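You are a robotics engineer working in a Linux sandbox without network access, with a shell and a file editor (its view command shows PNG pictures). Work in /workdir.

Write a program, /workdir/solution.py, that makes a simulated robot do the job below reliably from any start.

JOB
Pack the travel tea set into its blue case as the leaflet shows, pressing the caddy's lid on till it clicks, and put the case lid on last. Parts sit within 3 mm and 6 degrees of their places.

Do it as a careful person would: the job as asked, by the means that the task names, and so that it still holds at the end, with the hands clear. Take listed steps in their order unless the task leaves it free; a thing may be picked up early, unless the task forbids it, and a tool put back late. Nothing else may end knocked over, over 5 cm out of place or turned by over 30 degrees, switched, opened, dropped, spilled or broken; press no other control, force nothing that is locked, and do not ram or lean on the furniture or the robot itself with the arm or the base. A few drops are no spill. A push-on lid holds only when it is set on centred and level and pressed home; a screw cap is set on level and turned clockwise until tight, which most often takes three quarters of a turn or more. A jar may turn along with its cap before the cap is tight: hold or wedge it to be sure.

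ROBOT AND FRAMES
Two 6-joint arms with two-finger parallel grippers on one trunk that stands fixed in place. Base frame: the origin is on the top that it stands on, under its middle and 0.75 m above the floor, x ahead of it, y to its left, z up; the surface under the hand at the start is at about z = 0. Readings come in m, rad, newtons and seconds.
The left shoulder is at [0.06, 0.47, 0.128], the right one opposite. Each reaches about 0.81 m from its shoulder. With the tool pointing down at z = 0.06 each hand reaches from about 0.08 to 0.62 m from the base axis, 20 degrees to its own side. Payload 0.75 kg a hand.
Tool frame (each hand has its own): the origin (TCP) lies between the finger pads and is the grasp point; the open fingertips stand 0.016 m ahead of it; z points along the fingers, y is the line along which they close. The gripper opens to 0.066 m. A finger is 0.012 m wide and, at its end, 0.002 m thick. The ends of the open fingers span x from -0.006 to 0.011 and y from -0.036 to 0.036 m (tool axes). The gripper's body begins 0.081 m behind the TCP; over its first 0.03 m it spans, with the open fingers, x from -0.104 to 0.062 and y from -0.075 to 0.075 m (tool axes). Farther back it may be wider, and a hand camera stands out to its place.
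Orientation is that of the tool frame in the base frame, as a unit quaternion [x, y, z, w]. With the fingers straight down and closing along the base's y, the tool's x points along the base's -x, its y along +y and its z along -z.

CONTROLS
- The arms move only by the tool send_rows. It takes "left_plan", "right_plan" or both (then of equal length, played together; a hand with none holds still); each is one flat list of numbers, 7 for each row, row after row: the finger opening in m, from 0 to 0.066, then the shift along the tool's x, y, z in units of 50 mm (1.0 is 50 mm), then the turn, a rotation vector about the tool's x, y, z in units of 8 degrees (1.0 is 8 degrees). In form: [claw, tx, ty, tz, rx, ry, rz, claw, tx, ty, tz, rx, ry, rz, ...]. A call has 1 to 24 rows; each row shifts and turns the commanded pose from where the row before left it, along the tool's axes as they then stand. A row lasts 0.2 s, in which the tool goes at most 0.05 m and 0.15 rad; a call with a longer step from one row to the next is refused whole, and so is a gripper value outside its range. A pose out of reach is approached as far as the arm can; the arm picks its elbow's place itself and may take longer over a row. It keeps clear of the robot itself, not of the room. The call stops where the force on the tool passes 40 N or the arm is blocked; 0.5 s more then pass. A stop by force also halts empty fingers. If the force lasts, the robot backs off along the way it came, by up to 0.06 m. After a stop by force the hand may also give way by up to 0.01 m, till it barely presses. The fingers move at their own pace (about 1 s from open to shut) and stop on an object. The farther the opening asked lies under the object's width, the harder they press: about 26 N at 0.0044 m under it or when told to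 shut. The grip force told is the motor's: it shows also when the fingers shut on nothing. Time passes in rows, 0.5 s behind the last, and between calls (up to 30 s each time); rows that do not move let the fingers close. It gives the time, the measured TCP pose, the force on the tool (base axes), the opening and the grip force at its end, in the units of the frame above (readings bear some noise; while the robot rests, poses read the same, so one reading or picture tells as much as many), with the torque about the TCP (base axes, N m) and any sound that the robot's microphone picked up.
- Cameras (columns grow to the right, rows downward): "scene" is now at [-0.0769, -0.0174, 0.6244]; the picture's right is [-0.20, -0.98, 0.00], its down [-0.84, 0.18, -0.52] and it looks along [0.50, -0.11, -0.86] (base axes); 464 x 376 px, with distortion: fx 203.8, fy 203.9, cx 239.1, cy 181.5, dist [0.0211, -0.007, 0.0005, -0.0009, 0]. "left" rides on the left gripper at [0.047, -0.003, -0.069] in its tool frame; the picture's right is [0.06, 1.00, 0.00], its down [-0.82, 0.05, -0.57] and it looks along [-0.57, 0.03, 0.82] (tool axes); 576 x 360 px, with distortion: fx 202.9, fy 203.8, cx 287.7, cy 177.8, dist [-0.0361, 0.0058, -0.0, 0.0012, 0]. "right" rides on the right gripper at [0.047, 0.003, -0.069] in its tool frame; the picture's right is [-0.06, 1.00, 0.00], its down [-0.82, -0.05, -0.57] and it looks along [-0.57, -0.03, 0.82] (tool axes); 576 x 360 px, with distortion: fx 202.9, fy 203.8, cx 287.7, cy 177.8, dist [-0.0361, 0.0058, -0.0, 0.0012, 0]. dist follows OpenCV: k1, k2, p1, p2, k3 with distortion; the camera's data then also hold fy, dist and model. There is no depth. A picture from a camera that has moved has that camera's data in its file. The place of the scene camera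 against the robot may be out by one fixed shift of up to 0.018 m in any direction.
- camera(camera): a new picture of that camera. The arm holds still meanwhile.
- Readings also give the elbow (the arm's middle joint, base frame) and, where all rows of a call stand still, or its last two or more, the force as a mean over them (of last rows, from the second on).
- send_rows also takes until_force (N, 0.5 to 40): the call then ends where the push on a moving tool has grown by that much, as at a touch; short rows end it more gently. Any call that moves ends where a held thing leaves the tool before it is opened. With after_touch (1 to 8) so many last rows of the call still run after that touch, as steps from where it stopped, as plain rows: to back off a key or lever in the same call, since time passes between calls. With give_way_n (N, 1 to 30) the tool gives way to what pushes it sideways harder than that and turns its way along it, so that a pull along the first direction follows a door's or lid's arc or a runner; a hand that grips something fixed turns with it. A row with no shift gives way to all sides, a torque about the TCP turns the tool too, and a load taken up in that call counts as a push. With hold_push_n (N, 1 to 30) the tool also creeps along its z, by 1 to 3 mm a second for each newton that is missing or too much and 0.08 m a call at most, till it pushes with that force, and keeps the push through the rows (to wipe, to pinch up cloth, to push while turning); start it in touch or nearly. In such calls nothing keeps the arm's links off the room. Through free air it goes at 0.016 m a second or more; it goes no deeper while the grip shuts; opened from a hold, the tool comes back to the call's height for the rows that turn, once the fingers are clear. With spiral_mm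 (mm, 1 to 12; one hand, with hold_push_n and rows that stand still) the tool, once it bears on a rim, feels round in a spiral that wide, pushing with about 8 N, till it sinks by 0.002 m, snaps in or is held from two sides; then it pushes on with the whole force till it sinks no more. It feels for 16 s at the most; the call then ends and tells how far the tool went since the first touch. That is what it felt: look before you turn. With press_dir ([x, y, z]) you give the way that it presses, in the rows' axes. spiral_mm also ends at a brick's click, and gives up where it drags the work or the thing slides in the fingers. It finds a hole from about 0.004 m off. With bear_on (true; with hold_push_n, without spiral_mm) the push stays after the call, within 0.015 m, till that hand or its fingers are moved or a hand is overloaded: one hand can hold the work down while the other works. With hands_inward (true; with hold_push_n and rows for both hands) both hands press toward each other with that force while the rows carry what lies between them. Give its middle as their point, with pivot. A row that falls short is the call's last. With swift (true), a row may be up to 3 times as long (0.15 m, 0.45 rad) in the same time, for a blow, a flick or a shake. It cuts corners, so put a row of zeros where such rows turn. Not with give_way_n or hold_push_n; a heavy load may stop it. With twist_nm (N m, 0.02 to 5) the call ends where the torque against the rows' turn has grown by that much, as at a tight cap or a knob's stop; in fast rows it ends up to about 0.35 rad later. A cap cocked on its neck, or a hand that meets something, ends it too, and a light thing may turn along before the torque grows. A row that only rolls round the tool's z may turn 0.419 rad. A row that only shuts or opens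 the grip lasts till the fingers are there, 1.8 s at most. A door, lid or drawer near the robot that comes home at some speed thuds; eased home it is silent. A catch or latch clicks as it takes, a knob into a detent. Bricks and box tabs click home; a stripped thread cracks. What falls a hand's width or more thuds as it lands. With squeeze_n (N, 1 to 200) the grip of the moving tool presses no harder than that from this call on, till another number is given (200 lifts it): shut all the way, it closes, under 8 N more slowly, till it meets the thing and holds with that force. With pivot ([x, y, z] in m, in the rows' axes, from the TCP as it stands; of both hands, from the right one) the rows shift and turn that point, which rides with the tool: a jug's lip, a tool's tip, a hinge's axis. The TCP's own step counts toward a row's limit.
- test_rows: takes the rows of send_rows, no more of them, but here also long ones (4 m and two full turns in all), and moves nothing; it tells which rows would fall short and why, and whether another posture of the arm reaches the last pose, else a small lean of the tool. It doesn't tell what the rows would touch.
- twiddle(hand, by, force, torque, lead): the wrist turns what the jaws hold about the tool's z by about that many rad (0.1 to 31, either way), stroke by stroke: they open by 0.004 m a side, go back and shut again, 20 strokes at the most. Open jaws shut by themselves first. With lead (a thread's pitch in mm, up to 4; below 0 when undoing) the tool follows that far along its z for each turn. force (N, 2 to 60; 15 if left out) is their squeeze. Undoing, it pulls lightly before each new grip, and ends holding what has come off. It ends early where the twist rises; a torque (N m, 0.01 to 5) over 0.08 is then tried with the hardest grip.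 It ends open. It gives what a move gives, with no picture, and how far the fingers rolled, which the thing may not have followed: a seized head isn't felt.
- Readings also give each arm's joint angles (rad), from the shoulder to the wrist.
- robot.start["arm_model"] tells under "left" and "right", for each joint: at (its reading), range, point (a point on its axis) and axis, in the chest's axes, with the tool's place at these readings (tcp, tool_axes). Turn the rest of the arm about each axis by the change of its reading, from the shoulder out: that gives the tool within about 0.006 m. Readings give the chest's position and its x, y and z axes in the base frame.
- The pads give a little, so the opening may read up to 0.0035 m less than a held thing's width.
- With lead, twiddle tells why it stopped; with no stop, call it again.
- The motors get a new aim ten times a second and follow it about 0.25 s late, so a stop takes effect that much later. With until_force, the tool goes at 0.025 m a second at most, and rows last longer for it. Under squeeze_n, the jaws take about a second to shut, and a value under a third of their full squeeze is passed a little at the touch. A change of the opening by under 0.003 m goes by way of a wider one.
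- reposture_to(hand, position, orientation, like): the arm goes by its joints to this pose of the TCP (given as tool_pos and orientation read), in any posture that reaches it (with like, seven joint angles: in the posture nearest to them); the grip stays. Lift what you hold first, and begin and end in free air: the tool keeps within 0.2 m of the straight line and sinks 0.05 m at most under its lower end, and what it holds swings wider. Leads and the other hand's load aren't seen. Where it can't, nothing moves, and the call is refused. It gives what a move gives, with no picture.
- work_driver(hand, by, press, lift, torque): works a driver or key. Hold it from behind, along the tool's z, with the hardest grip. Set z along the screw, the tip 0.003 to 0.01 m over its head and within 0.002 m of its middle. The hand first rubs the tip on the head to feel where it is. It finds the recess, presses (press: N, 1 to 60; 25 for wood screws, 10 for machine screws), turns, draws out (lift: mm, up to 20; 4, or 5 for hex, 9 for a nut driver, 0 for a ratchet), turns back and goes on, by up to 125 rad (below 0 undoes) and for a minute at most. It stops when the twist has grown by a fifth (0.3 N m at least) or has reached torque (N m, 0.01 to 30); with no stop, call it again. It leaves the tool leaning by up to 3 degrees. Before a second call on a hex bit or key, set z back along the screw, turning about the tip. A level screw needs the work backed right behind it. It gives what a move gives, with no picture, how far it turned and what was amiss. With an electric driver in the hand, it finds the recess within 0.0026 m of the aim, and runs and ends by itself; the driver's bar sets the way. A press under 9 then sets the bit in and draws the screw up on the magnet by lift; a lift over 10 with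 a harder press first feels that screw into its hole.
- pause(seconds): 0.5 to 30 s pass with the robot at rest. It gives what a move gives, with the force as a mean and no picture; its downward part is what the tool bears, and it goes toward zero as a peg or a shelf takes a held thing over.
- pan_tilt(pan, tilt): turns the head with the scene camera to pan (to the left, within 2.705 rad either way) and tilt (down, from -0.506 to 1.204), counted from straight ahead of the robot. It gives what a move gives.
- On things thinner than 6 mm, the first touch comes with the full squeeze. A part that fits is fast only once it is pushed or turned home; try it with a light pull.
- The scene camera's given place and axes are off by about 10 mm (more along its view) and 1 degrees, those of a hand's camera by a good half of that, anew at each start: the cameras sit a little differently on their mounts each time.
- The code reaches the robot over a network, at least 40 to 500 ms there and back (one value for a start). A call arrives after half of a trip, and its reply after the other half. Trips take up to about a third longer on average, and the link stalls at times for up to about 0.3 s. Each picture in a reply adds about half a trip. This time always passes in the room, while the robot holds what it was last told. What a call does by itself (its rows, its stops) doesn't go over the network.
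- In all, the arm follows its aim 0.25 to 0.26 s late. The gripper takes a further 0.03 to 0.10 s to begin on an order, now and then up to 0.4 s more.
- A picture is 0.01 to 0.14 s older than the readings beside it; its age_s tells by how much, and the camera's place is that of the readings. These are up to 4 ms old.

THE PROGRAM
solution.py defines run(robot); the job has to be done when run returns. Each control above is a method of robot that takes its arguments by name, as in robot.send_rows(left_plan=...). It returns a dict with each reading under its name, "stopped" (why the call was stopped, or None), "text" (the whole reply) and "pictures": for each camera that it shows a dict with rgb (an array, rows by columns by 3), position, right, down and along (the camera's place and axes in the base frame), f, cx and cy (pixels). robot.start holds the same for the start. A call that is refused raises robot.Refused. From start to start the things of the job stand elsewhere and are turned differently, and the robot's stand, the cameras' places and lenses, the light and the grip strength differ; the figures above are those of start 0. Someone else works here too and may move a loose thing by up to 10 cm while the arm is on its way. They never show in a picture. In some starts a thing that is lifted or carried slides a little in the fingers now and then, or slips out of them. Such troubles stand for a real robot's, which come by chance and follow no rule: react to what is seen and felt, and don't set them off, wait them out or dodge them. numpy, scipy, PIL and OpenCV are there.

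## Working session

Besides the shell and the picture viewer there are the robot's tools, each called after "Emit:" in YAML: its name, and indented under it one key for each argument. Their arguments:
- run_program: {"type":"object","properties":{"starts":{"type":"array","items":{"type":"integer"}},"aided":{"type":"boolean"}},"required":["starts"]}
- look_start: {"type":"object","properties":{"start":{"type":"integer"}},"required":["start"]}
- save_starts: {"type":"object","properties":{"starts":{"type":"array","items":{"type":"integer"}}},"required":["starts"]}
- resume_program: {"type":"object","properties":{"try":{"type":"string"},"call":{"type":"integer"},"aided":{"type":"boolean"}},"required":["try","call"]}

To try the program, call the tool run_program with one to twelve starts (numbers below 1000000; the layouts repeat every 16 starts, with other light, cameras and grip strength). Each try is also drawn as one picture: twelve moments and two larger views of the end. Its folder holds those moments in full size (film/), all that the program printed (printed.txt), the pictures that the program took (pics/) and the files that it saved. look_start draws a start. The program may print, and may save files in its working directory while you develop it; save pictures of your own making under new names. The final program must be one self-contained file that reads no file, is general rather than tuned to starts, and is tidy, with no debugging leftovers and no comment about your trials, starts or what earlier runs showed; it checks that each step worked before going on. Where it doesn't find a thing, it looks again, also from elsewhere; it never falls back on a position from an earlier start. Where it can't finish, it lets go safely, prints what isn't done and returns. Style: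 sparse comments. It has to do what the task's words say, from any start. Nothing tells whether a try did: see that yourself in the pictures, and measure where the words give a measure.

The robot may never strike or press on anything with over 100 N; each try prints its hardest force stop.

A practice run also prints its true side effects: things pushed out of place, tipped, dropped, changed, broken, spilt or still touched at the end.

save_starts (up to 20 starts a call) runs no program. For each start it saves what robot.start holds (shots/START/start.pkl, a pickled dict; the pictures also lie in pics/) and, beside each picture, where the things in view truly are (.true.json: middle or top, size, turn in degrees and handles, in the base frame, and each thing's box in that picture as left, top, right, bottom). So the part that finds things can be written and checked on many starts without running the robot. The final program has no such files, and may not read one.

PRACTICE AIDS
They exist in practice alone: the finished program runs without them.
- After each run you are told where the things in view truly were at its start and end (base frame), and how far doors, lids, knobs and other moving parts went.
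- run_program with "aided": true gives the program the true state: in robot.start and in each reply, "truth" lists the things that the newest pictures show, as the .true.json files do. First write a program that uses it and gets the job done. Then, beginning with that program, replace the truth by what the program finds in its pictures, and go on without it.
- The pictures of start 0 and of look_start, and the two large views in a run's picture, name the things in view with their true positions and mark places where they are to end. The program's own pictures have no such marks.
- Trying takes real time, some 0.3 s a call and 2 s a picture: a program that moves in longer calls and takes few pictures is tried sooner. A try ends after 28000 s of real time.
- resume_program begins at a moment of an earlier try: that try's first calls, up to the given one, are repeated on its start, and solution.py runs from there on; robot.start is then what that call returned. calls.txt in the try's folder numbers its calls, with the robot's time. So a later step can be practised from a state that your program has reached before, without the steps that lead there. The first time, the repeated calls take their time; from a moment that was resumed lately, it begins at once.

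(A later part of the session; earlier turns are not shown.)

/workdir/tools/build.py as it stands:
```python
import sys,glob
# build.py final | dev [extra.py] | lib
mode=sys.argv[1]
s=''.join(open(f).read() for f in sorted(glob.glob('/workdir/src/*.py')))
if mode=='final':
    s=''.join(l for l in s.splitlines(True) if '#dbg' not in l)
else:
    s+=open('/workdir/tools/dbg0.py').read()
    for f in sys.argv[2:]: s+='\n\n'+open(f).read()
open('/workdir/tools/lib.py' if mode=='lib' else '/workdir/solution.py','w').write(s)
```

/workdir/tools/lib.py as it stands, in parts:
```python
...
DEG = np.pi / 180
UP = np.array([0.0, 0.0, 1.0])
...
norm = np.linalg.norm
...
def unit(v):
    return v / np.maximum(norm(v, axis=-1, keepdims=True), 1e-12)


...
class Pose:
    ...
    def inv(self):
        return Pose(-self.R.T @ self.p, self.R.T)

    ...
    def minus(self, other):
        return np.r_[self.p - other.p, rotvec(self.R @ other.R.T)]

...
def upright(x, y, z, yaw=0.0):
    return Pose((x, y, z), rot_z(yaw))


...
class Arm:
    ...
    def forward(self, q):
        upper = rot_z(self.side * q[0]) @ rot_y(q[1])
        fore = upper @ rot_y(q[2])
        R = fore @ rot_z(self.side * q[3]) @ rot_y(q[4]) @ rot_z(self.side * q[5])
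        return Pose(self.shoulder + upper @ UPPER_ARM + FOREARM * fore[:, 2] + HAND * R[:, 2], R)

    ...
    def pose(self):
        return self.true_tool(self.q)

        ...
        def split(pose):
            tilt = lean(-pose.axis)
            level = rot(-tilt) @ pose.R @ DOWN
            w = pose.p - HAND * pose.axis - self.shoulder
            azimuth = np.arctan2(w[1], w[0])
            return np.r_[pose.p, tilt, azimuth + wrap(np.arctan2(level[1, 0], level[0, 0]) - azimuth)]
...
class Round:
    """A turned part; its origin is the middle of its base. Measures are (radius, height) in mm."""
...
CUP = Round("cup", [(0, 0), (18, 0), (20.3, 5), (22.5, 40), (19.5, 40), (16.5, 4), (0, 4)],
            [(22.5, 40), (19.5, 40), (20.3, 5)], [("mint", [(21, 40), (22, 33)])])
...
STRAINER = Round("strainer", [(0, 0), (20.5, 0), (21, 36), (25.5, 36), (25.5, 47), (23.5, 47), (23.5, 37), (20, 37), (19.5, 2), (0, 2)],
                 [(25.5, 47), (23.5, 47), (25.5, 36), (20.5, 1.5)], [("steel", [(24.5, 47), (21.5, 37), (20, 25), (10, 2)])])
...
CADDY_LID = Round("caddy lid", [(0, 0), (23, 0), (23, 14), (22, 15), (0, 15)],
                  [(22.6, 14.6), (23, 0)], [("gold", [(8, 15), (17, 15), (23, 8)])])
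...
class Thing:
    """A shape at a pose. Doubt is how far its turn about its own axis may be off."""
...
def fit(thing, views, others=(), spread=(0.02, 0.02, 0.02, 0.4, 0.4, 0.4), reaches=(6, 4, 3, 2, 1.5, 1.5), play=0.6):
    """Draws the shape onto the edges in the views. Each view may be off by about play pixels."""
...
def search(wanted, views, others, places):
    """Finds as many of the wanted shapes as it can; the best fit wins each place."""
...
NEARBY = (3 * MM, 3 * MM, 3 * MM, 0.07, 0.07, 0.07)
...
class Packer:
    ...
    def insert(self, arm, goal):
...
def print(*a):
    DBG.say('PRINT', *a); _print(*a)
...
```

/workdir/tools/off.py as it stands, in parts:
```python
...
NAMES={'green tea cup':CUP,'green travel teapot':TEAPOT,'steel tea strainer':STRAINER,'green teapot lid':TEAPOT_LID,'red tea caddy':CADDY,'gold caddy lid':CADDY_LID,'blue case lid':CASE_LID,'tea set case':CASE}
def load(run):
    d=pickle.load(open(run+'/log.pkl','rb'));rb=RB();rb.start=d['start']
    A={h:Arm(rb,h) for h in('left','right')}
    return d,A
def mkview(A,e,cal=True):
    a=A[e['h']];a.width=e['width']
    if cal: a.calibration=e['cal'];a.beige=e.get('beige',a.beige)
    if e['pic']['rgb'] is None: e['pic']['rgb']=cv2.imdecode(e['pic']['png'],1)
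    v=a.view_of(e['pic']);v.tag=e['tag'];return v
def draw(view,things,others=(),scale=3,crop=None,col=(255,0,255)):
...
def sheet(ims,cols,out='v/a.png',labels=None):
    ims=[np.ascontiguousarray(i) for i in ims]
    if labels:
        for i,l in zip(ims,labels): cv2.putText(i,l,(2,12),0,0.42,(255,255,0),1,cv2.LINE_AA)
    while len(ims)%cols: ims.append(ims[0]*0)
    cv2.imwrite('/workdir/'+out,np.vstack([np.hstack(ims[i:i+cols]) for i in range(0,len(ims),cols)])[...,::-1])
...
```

```bash
cd /workdir && cat runs/015_start8/debug.txt | cut -c1-130 | sed -n '/PLAN cup/,$p' | sed -n 1,75p
```

```text
 227 PLAN cup at [156.5  54.0   8.6] tilt 26 left cost 2.1 pitch -9 yaw 165->-75 direct
 232   #39 look cup s=0.63 n=82 [ 0.1 -0.9  0.8] [-0.2 -0.7 -0.1]
 234   #40 look cup s=0.71 n=168 [ 0.1 -0.1  0.1] [-0.0 -0.2 -0.0]
 238    down 6.46 [-2.9 -0.2  5.9] [-0.8 -0.7  3.4]
 240    down 0.00 [ 0.2 -0.4  0.1] [-0.9 -0.9  3.5]
 241   grasp error [ 0.7 -0.2 -0.6] width 43.10 33.40
 243   #41 hand cup s=0.66 n=61 [ 0.2 -0.3  0.2] [ 0.2 -0.2  0.1] [2.2 0.3 4.8]
 249   #42 hand cup s=0.66 n=61 [ 0.0 -0.0 -0.2] [-0.0 -0.1 -0.0] [2.2 0.3 4.9]
 249   #42 case case s=0.54 n=89 [ 0.2 -0.1 -0.2] [0.1 0.1 0.0]
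 253   hover error [ 1.1 -0.5  3.0 -0.2 -0.0 -0.1]
 253   #43 hand cup s=0.67 n=63 [-0.0 -0.0 -0.0] [-0.1  0.2 -0.0] [2.2 0.3 5.0]
 253   #43 case case s=0.58 n=96 [0.2 0.1 0.2] [ 0.0  0.1 -0.0]
 254   hover error [ 0.6 -0.1  1.1 -0.1 -0.1  0.2]
 256    down 15.41 [ 0.0 -1.4 21.3] [ 2.1 -1.1  3.7]
 256   left 18.34
 258   #44 hand cup s=0.67 n=63 [-0.0 -0.0 -0.0] [ 0.0  0.0 -0.0] [2.2 0.3 5.0]
 258   #44 case case s=0.57 n=98 [ 0.3 -0.3  0.5] [ 0.0  0.2 -0.0]
 260   hover error [-0.2 -1.0 -0.2 -0.2 -0.2 -0.1]
 260   #45 hand cup s=0.65 n=61 [ 0.0 -0.0 -0.0] [-0.0  0.0 -0.0] [2.2 0.3 5.0]
 260   #45 case case s=0.54 n=90 [ 0.3 -0.4  0.7] [ 0.0  0.1 -0.1]
 260   hover error [ 0.0 -0.9  0.0 -0.2 -0.1 -0.1]
 262    down 14.70 [ 0.5 -0.5 18.6] [-1.1  0.6  6.1]
 263    down 7.35 [ 0.5 -0.5 18.4] [ 1.1 -2.3 13.5]
 264   left 15.36
 265   #46 hand cup s=0.67 n=63 [-0.0 -0.0 -0.0] [-0.1  0.0 -0.0] [2.2 0.3 5.0]
 265   #46 case case s=0.54 n=91 [ 0.4 -0.3  0.0] [ 0.1  0.1 -0.0]
 268   hover error [ 0.9 -0.6 -2.0  0.0  0.1  0.0]
 268   #47 hand cup s=0.67 n=63 [ 0.0 -0.0 -0.0] [-0.0 -0.0 -0.0] [2.2 0.3 5.0]
 268   #47 case case s=0.54 n=93 [ 0.3 -0.4  0.3] [-0.1  0.1 -0.0]
 268   hover error [ 0.9 -0.3 -2.1  0.1  0.1 -0.0]
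 270    down 9.97 [ 0.3 -0.3 18.1] [ 2.6 -2.6 12.4]
 271   left 15.10
 272   #48 hand cup s=0.65 n=61 [-0.0 -0.0 -0.0] [ 0.0  0.0 -0.0] [2.2 0.3 5.0]
 272   #48 case case s=0.54 n=90 [ 0.5 -1.0  0.4] [0.1 0.1 0.0]
 275   hover error [-0.0 -1.6 -2.4 -0.2  0.0 -0.3]
 275   #49 hand cup s=0.68 n=63 [0.0 0.0 0.0] [ 0.0  0.0 -0.0] [2.2 0.3 5.0]
 275   #49 case case s=0.52 n=87 [ 0.5 -1.0  0.3] [-0.1  0.1  0.2]
 277   hover error [ 0.2 -0.5  2.3  0.1 -0.1 -0.2]
 278    down 16.21 [ 1.6 -2.1 22.8] [ 4.9 -5.9  8.2]
 279   left 19.80
 291    TEXT stopped in row 10 (left hand): it sank and bears again, or is held from two sides; the commanded pose is now the meas
 291   spiral [ 0.3  1.5 13.2] [-0.3  0.8  9.6]
 293    down 8.09 [ 0.3 -0.4 15.7] [ 1.6 -2.2 13.0]
 295   #50 hand cup s=0.62 n=42 [ 1.6 -5.3  1.7] [-18.6  -5.8   0.4] [2.6 0.2 4.2]
 295   #50 case case s=0.56 n=94 [ 3.3 -5.2  0.3] [ 0.1 -0.0 -0.1]
 299   hover error [-0.6 -0.3 -4.5 -8.6 -5.8 -0.7]
 299   #51 hand cup s=0.71 n=47 [0.1 0.0 0.1] [-0.1 -0.3  0.0] [2.7 0.2 4.1]
 299   #51 case case s=0.55 n=125 [-0.0  0.3  0.2] [-0.1  0.1 -0.1]
 304   hover error [ 1.3  0.6 -1.9 -8.8 -6.1 -0.2]
 305    down 13.38 [ 2.4 -2.0 23.1] [-9.1 12.1  5.4]
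 306   left 20.11
 319    TEXT stopped in row 10 (left hand): it sank and bears again, or is held from two sides; the commanded pose is now the meas
 319   spiral [ 3.5 -0.2 13.1] [-1.5  1.2 10.4]
 320    down 8.07 [-0.1  0.1 15.9] [  8.2 -10.2   7.1]
 322   #52 hand cup s=0.72 n=44 [ 0.6 -2.5  2.6] [-11.6  -3.5  -0.6] [3.7 0.2 2.6]
 322   #52 case case s=0.57 n=119 [ 5.5 -5.2  0.2] [-0.1 -0.0 -0.3]
 328   hover error [ -1.2  -1.1  -0.4 -20.0 -13.5  -3.2]
 328   #53 hand cup s=0.73 n=44 [0.1 0.1 0.1] [ 0.3 -0.3  0.2] [3.7 0.1 2.6]
 328   #53 case case s=0.57 n=120 [ 0.1 -0.1  0.3] [-0.0  0.1 -0.1]
 334   hover error [  1.4  -2.2  -3.9 -20.8 -14.2  -3.0]
 335    down 9.03 [ 0.1 -1.1 22.7] [-7.9 10.8  3.7]
 336   left 19.74
 349    TEXT stopped in row 10 (left hand): it sank and bears again, or is held from two sides; the commanded pose is now the meas
 349   spiral [-1.5  1.3 12.6] [-2.4  4.2 10.2]
 350    down 7.82 [-0.2  0.3 15.4] [  6.6 -12.3   6.8]
 352 PRINT the cup does not go in
 360   #54 hand cup s=0.70 n=42 [-2.9  0.6  2.0] [1.3 4.8 0.6] [ 4.8  0.0 -0.3]
 364    down 0.00 [ 1.8 -0.9 11.4] [ 1.9 -3.1 -2.0]
 367 checkpoint 236 cup
 367 PLAN cup at [158.6  51.9  16.1] tilt 27 right cost 2.1 pitch -9 yaw 165->59 direct
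 383   #55 look cup s=0.52 n=0 [ -3.2   3.4 -11.5] [3.2 7.8 0.7]
 383   discover cup:0.37 [136.9  55.7  -1.0]
 383 PRINT the cup is not where it was
 383 checkpoint 241 cup
 383 PLAN cup at [149.4 -46.0   6.3] tilt 19 right cost 2.2 pitch 9 yaw 0->-76 direct
```

```bash
cd /workdir && cat > /tmp/t5.py <<'EOF'
import sys;sys.path.insert(0,'/workdir/tools')
from off import *
import re
def val(text,key):
    m=re.search(key+r': \[(.*?)\]',text);return np.array([float(x) for x in m[1].split(',')])
def jac(a,q):
    P=a.forward(q);return np.array([a.forward(q+1e-5*e).minus(P)/1e-5 for e in np.eye(6)])
rows=[]
for r in sorted(glob.glob('/workdir/runs/015_*')):
    if not os.path.exists(r+'/log.pkl'): continue
    d,A=load(r);last={}
    for c in d['calls']:
        h=c['h'];a=A[h]
        c['W']=np.r_[val(c['text'],h+'_force'),val(c['text'],h+'_wrist_torque')];c['tau']=jac(a,c['q'])@c['W']
        if h in last:
            l=last[h]
            rows.append(dict(r=r[-2:],h=h,q0=l['q'],q=c['q'],goal=c.get('goal'),lead=c.get('lead'),s0=c.get('slack0'),touch=c.get('touching'),n=c['n'],t=c['t'],w=c['w'],W=c['W'],tau=c['tau'],tau0=l['tau'],p=c['p'],p0=l['p'],prevtouch=l.get('touching'),prevn=l['n'],prevgoal=l.get('goal'),opt=c['opt']))
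        last[h]=c
pickle.dump(rows,open('/tmp/rows.pkl','wb'))
S=[x for x in rows if x['goal'] is not None and norm(x['p']-x['p0'])<0.015 and np.abs(x['goal']-x['q0']).max()<0.06 and x['prevgoal'] is not None and np.abs(x['prevgoal']-x['q0']).max()<0.03]
print(len(S))
np.set_printoptions(precision=3)
for j in range(6):
    X=np.array([x['lead'][j]+x['goal'][j]-x['q'][j] for x in S]);Y=np.array([x['tau'][j]-x['tau0'][j] for x in S])
    k=(X@Y)/(X@X);print(j,'K %.1f'%k,'sd X %.1f mrad'%(X.std()*1e3),'resid %.1f mrad'%((Y/k-X).std()*1e3),'corr %.2f'%np.corrcoef(X,Y)[0,1])
print('tau after moves')
for j in range(6):
    out=[]
    for sg in(-1,1):
        t=[x['tau'][j] for x in rows if x['goal'] is not None and not x['touch'] and 0.01<(x['q'][j]-x['q0'][j])*sg<0.08]
        out.append('%+d n%d %.2f±%.2f'%(sg,len(t),np.mean(t),np.std(t)))
    print(j,out)
H=[x for x in rows if x['goal'] is None and not x['opt']]
print('hold: dq',np.std([x['q']-x['q0'] for x in H],0)*1e3,'dtau',np.std([x['tau']-x['tau0'] for x in H],0))
EOF
python3 /tmp/t5.py
```

```text
1714
0 K -44.9 sd X 4.1 mrad resid 11.4 mrad corr -0.34
1 K -68.9 sd X 12.2 mrad resid 27.2 mrad corr -0.41
2 K -160.0 sd X 10.1 mrad resid 13.5 mrad corr -0.60
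3 K -10.1 sd X 3.6 mrad resid 20.8 mrad corr -0.17
4 K -14.1 sd X 6.5 mrad resid 132.0 mrad corr -0.05
5 K -11.3 sd X 6.9 mrad resid 6.4 mrad corr -0.73
tau after moves
0 ['-1 n98 0.24±0.43', '+1 n131 -0.09±0.41']
1 ['-1 n388 1.06±1.95', '+1 n288 -0.48±1.51']
2 ['-1 n432 1.55±1.50', '+1 n386 -2.04±1.58']
3 ['-1 n241 -0.05±0.22', '+1 n194 0.06±0.25']
4 ['-1 n389 -1.33±1.48', '+1 n467 0.35±1.51']
5 ['-1 n168 0.08±0.06', '+1 n164 -0.07±0.05']
hold: dq [12.826 13.727 29.780  2.462 17.328 22.247] dtau [0.617 2.246 2.150 0.357 1.252 0.110]
```

```bash
cd /workdir && cat > tools/bias.py <<'EOF'
# in-hand fits against the truth, for model variants
import sys;sys.path.insert(0,'/workdir/tools')
from off import *
INV={v.name:k for k,v in NAMES.items()}
SH={s.name:s for s in NAMES.values()}
def cases(name,prefix='015',per=5):
    out=[]
    for r in sorted(glob.glob('/workdir/runs/'+prefix+'_*')):
        if not os.path.exists(r+'/log.pkl'): continue
        d,A=load(r);k=0
        for n,e in enumerate(d['log']):
            F={f['what']:f for f in d['fits'] if f['n']==n}
            if 'hand' in F and 'case' in F and e['truth'] and F['hand']['after'][0][0]==name and F['hand']['score']>0.45:
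                nm,p,R=F['hand']['after'][0];s=SH[nm];P=Pose(p,R);_,cp,cR=F['case']['after'][0];C=Pose(cp,cR)
                tc=[t for t in e['truth'] if t['name']=='tea set case'];tt=[t for t in e['truth'] if t['name']==INV[nm]]
                if not tc or not tt or P.tilt>3*DEG: continue
                TC=upright(*tc[0]['centre'][:2],0.037,(tc[0]['yaw']+90)*DEG)
                t=min(tt,key=lambda t:norm(C@TC.inv()(np.array(t['centre']))-P.p) if 0 else norm(C(TC.inv()(np.array(t['centre'])))-P(s.middle)))
                k+=1
                if k<=per: out.append((mkview(A,e),P,C(TC.inv()(np.array(t['centre']))),t['tilt'],C))
    return out
def ring_offsets(shape,CS):
    out=[]
    for v,P,tm,tt,C in CS:
        th=fit(Thing(shape,P),[v],(),NEARBY,(2,1.5,1.5),play=0.01)
        look=unit(-v.tool.R[:,0]*[1,1,0]);side=np.cross(UP,look)
        e=(th.middle-tm)*1000;ax=C.R.T@th.pose.axis
        out.append((e@look,e@side,e[2],np.degrees((th.pose.axis-P.axis)@look),np.degrees(np.arccos(ax[2]))-tt,th.score))
    a=np.array(out);return np.median(a,0).round(2),a.std(0).round(2)
EOF
cat > /tmp/t6.py <<'EOF'
import sys;sys.path.insert(0,'/workdir/tools')
from bias import *
np.set_printoptions(precision=2)
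CS=cases('cup');print(len(CS))
def cup(ro,ri,rl,zl): return Round("cup", [(0, 0), (18, 0), (rl, zl), (ro, 40), (ri, 40), (16.5, 4), (0, 4)],[(ro, 40), (ri, 40), (rl, zl)], [("mint", [(21, 40), (22, 33)])])
for p in [(22.5,19.5,20.3,5),(22.8,19.5,20.3,5),(22.5,19.8,20.3,5),(22.8,19.8,20.3,5),(22.8,19.8,19.8,5),(22.8,19.8,20.8,5),(22.5,19.5,19.8,5),(22.5,19.5,19.3,5),(22.5,19.5,19.8,3),(22.7,19.5,19.8,4),(22.7,19.3,19.8,4)]:
    print(p,*ring_offsets(cup(*p),CS))
ims=[draw(v,[Thing(CUP,P)],scale=6,crop=560) for v,P,*_ in CS[::9][:3]]+[draw(v,[Thing(CUP,P)],scale=6,crop=560,col=(0,0,0))*0+cv2.resize(v.rgb[70:220,213:363],(560,560),interpolation=cv2.INTER_CUBIC) for v,P,*_ in CS[::9][:3]]
sheet(ims,3)
EOF
python3 /tmp/t6.py
```

```text
54
(22.5, 19.5, 20.3, 5) [-0.82  0.08  0.99 -0.00 -0.70  0.66] [0.46 0.42 0.48 0.22 0.46 0.04]
(22.8, 19.5, 20.3, 5) [-0.68  0.10  0.67  0.34 -0.66  0.57] [0.47 0.42 0.50 0.08 0.75 0.05]
(22.5, 19.8, 20.3, 5) [-0.70  0.08  0.71  0.39 -0.62  0.58] [0.46 0.42 0.48 0.15 0.66 0.04]
(22.8, 19.8, 20.3, 5) [-0.57  0.12  0.39  0.59 -0.42  0.63] [0.46 0.43 0.51 0.27 0.66 0.04]
(22.8, 19.8, 19.8, 5) [-1.08  0.07  0.88  1.37  0.30  0.58] [0.48 0.42 0.55 0.38 0.96 0.05]
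(22.8, 19.8, 20.8, 5) [ 0.01  0.14 -0.15 -0.20 -0.61  0.67] [0.48 0.44 0.48 0.17 0.46 0.03]
(22.5, 19.5, 19.8, 5) [-1.30  0.06  1.47  0.79 -0.25  0.61] [0.48 0.41 0.52 0.33 0.73 0.04]
(22.5, 19.5, 19.3, 5) [-1.84  0.06  1.94  1.49  0.46  0.57] [0.61 0.42 0.60 0.58 0.99 0.05]
(22.5, 19.5, 19.8, 3) [-0.92  0.11  1.03  0.17 -0.67  0.63] [0.45 0.42 0.48 0.29 0.51 0.04]
(22.7, 19.5, 19.8, 4) [-1.02  0.08  1.06  0.69 -0.35  0.58] [0.49 0.42 0.51 0.29 0.77 0.05]
(22.7, 19.3, 19.8, 4) [-1.07  0.06  1.22  0.63 -0.35  0.49] [0.49 0.42 0.53 0.29 0.94 0.04]
```

View /workdir/v/a.png

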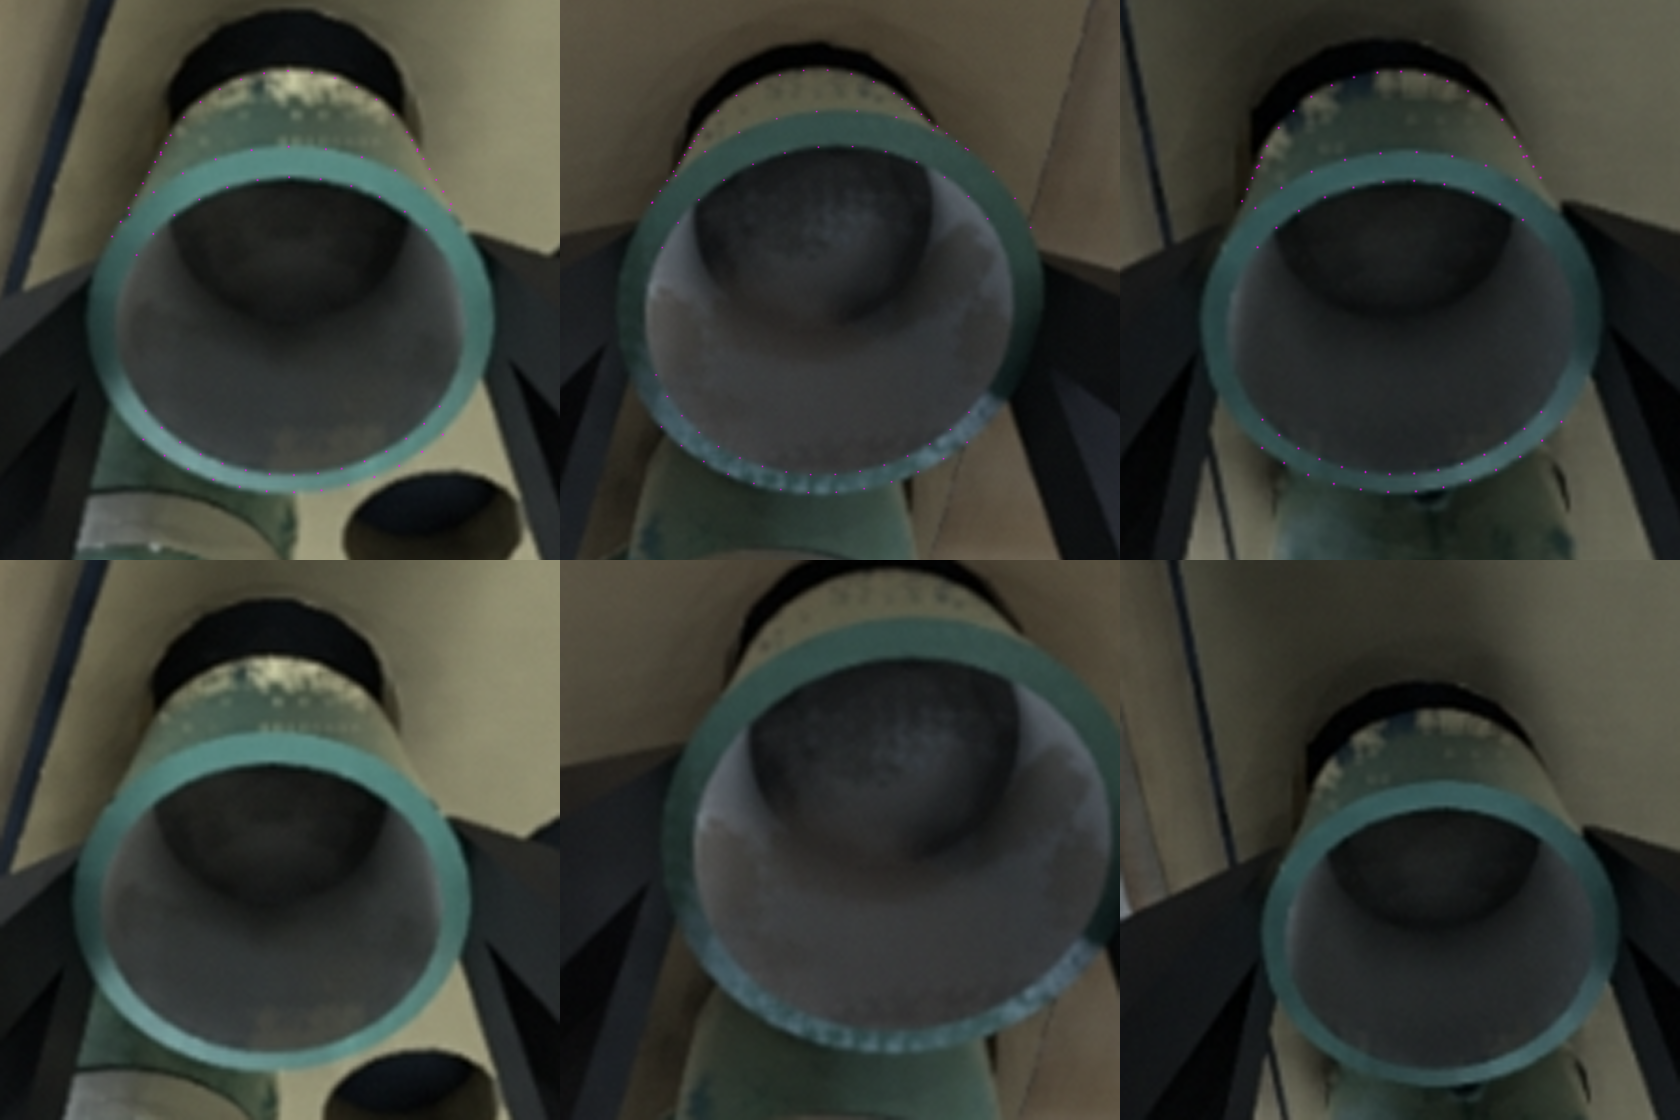

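```bash
cd /workdir && cat > /tmp/t6.py <<'EOF'
import sys;sys.path.insert(0,'/workdir/tools')
from bias import *
np.set_printoptions(precision=2)
CS=cases('cup');print(len(CS))
def cup(ro,ri,rl,zl): return Round("cup", [(0, 0), (18, 0), (rl, zl), (ro, 40), (ri, 40), (16.5, 4), (0, 4)],[(ro, 40), (ri, 40), (rl, zl)], [("mint", [(21, 40), (22, 33)])])
for p in [(22.5,19.5,20.8,5),(22.5,19.5,21.1,5),(22.6,19.6,20.9,5),(22.7,19.7,20.8,5),(22.7,19.7,21.0,7),(22.6,19.6,21.3,8),(22.6,19.6,21.7,11),(22.6,19.6,20.6,3),(22.6,19.6,20.2,1)]:
    print(p,*ring_offsets(cup(*p),CS))
CS=cases('teapot lid');print('plid',len(CS))
def pl(r,z,rk,zk,rt): return Round("teapot lid", [(0, 0), (21.5, 0), (21.5, 7), (r, 7), (r, z), (7, 12.5), (rk, zk), (rt, 27), (0, 27)],[(r, z), (rk, zk), (rt, 27)], [("mint", [(22, 10.2), (14, 11.4), (3, 27)])])
for p in [(26,9.5,7.9,24.7,5.8),(26.4,9.5,7.9,24.7,5.8),(26,10.5,7.9,24.7,5.8),(26.3,10,7.9,24.7,5.8),(26.3,10,8.1,24.7,6),(26,11,7.9,25,5.8),(26.5,9.5,8.1,24.7,6)]:
    print(p,*ring_offsets(pl(*p),CS))
CS=cases('caddy lid');print('gold',len(CS));print(*ring_offsets(CADDY_LID,CS))
CS=cases('strainer');print('str',len(CS));print(*ring_offsets(STRAINER,CS))
EOF
python3 /tmp/t6.py
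```

```text
54
(22.5, 19.5, 20.8, 5) [-0.26  0.13  0.52 -0.81 -0.16  0.68] [0.46 0.42 0.47 0.12 0.48 0.04]
(22.5, 19.5, 21.1, 5) [ 0.07  0.16  0.21 -1.30  0.30  0.68] [0.48 0.43 0.47 0.09 0.55 0.04]
(22.6, 19.6, 20.9, 5) [-0.06  0.13  0.16 -0.76 -0.19  0.68] [0.47 0.43 0.47 0.13 0.48 0.04]
(22.7, 19.7, 20.8, 5) [-0.08  0.14  0.07 -0.40 -0.47  0.67] [0.47 0.44 0.48 0.16 0.45 0.04]
(22.7, 19.7, 21.0, 7) [-0.08  0.17  0.11 -0.38 -0.53  0.61] [0.49 0.44 0.50 0.23 0.45 0.04]
(22.6, 19.6, 21.3, 8) [-0.00  0.15  0.17 -0.82 -0.17  0.59] [0.52 0.43 0.53 0.33 0.55 0.04]
(22.6, 19.6, 21.7, 11) [-0.23  0.13  0.12 -0.66 -0.21  0.54] [0.66 0.48 0.65 0.67 0.65 0.04]
(22.6, 19.6, 20.6, 3) [-0.01  0.15  0.15 -0.80 -0.16  0.69] [0.48 0.43 0.45 0.14 0.48 0.04]
(22.6, 19.6, 20.2, 1) [-0.08  0.14  0.20 -0.72 -0.20  0.64] [0.49 0.44 0.46 0.24 0.48 0.03]
plid 10
(26, 9.5, 7.9, 24.7, 5.8) [-0.22  0.43  2.04  0.02 -0.09  0.47] [0.69 0.40 0.93 0.18 1.13 0.02]
(26.4, 9.5, 7.9, 24.7, 5.8) [-0.29  0.42  1.75  0.07  0.20  0.45] [0.78 0.42 1.16 0.58 1.13 0.02]
(26, 10.5, 7.9, 24.7, 5.8) [-0.43  0.37  2.22  0.88  0.13  0.44] [0.70 0.48 1.07 0.41 0.94 0.03]
(26.3, 10, 7.9, 24.7, 5.8) [0.17 0.42 1.51 0.35 0.02 0.44] [0.72 0.45 1.12 0.50 1.00 0.04]
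(26.3, 10, 8.1, 24.7, 6) [ 0.20  0.45  1.16  1.11 -0.20  0.45] [0.73 0.43 1.02 0.31 0.73 0.04]
(26, 11, 7.9, 25, 5.8) [-0.55  0.24  2.13  1.36  0.48  0.40] [0.74 0.52 1.11 0.84 0.87 0.03]
(26.5, 9.5, 8.1, 24.7, 6) [-0.09  0.45  1.13  0.67 -0.38  0.45] [0.78 0.42 1.07 0.64 0.67 0.01]
gold 7
[ 0.63  0.24  1.07 -0.05 -1.93  0.47] [0.90 0.51 1.47 0.09 1.48 0.03]
str 22
[ 0.14  0.20  0.53  0.00 -0.34  0.56] [0.53 0.48 0.78 0.03 1.49 0.05]
```

```bash
cd /workdir && cat runs/015_start1/debug.txt | cut -c1-150 | sed -n '/PLAN caddy at/,/PLAN caddy lid/p' | grep -v "down\|hover"
```

```text
 487 PLAN caddy at [ 223.5 -141.7    9.3] tilt 0 right cost 0.0 pitch 0 yaw 134->-75 direct
 497   #64 look caddy s=0.57 n=80 [-1.3  2.2 -1.7] [4.3 3.4 0.0]
 500   #65 look caddy s=0.53 n=140 [-1.0  2.4  0.2] [ 4.4  1.4 -0.0]
 512   grasp error [0.8 0.4 0.4] width 43.50 22.40
 514   #66 hand caddy s=0.53 n=0 [-0.3  0.1  1.3] [ 0.3 -0.1  2.0] [2.1 0.2 5.1]
 523   #67 hand caddy s=0.71 n=0 [ 0.1  0.1 -0.1] [ 0.2 -0.0  1.0] [2.1 0.4 5.2]
 523   #67 case case s=0.61 n=150 [-0.6  0.0  0.5] [ 0.4 -0.1  0.1]
 528   #68 hand caddy s=0.68 n=0 [ 0.0 -0.0  0.0] [-0.0  0.1  0.0] [2.1 0.4 5.2]
 528   #68 case case s=0.59 n=145 [-0.3 -0.1  0.1] [ 0.1 -0.1  0.1]
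 537   left 1.86
 542   #69 set caddy s=0.59 n=74 [ 0.3 -2.5 -3.4] [-6.5 -0.7 -0.1]
 542   #69 case case s=0.57 n=174 [-0.6  0.0  0.3] [ 0.5 -0.1  0.1]
 542   seated [ 0.4 -1.9 -1.8] 6.53 0.40
 542 PRINT the caddy does not sit right
 542 checkpoint 299 caddy
 542 PLAN caddy at [ 385.2 -107.6   15.4] tilt 0 right cost 0.0 pitch 0 yaw 90->90 direct
 551   #70 look caddy s=0.48 n=67 [-0.1 -0.9 -0.3] [-1.0 -0.2  0.0]
 554   #71 look caddy s=0.56 n=150 [-0.0 -0.3  0.8] [-0.0 -0.1  0.0]
 566   grasp error [-0.3  0.1 -2.0] width 43.90 23.30
 567   #72 hand caddy s=0.58 n=0 [-0.4 -0.3  0.9] [-0.2 -0.2  1.0] [2.8 0.5 3.1]
 570   #73 hand caddy s=0.65 n=0 [ 0.1  0.2 -0.1] [ 0.2 -0.2 -2.0] [2.7 0.5 3.2]
 570   #73 case case s=0.51 n=266 [-0.2 -0.0  0.3] [-0.1 -0.1  0.1]
 572   #74 hand caddy s=0.66 n=0 [-0.1  0.0  0.0] [ 0.1  0.0 -0.0] [2.7 0.5 3.1]
 572   #74 case case s=0.52 n=272 [-0.2 -0.0  0.1] [-0.1 -0.1  0.1]
 580   left 17.64
 583   #75 hand caddy s=0.67 n=0 [ 0.0 -0.1  0.1] [-0.0  0.0 -0.0] [2.7 0.5 3.1]
 583   #75 case case s=0.51 n=274 [-0.1  0.0  0.2] [-0.1 -0.1  0.0]
 586   #76 hand caddy s=0.69 n=0 [-0.0  0.0 -0.0] [0.1 0.0 0.0] [2.7 0.5 3.1]
 586   #76 case case s=0.53 n=278 [-0.1  0.1  0.1] [-0.1 -0.1  0.1]
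 594   left -1.30
 600   #77 set caddy s=0.60 n=77 [ 0.1  2.8 -0.3] [ 7.3 -0.2  0.0]
 600   #77 case case s=0.54 n=430 [ 0.0 -0.2  0.1] [-0.0 -0.2 -0.0]
 600   seated [-0.6  2.0 -1.2] 7.32 0.04
 600 PRINT the caddy does not sit right
 600 checkpoint 334 caddy
 600 PLAN caddy at [ 384.7 -111.3   15.9] tilt 0 right cost 0.1 pitch 0 yaw 30->30 direct
 604   #78 look caddy s=0.55 n=71 [ 0.8  3.6 -0.1] [ 6.3 -1.9  0.0]
 607   #79 look caddy s=0.57 n=140 [ 0.6  1.6 -0.6] [ 1.2 -0.4  0.0]
 625   grasp error [-1.3  0.4  0.1] width 43.40 23.10
 627   #80 hand caddy s=0.59 n=0 [-0.6 -0.0  1.9] [-0.6  0.2  1.0] [2.0 0.3 4.2]
 629   #81 hand caddy s=0.64 n=0 [0.2 0.2 0.1] [ 0.5 -0.3 -0.0] [1.9 0.4 4.2]
 629   #81 case case s=0.61 n=196 [-0.2  0.2  0.3] [ 0.0 -0.0  0.1]
 632   #82 hand caddy s=0.63 n=0 [ 0.0  0.0 -0.1] [ 0.0 -0.0 -0.0] [1.8 0.4 4.3]
 632   #82 case case s=0.60 n=164 [-0.5  0.3  0.3] [-0.0 -0.1  0.1]
 638   left -2.16
 643   #83 set caddy s=0.58 n=81 [ 0.1  0.0 -1.4] [0.6 0.1 0.0]
 643   #83 case case s=0.62 n=302 [-0.5  0.1 -0.1] [0.1 0.0 0.0]
 643   seated [ 1.5  0.0 -1.7] 0.79 0.16
 643 checkpoint 362 caddy lid
 643 PLAN caddy lid at [ 128.8 -102.4   -0.7] tilt 0 right cost 6.3 pitch 0 yaw 180->0 direct
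```

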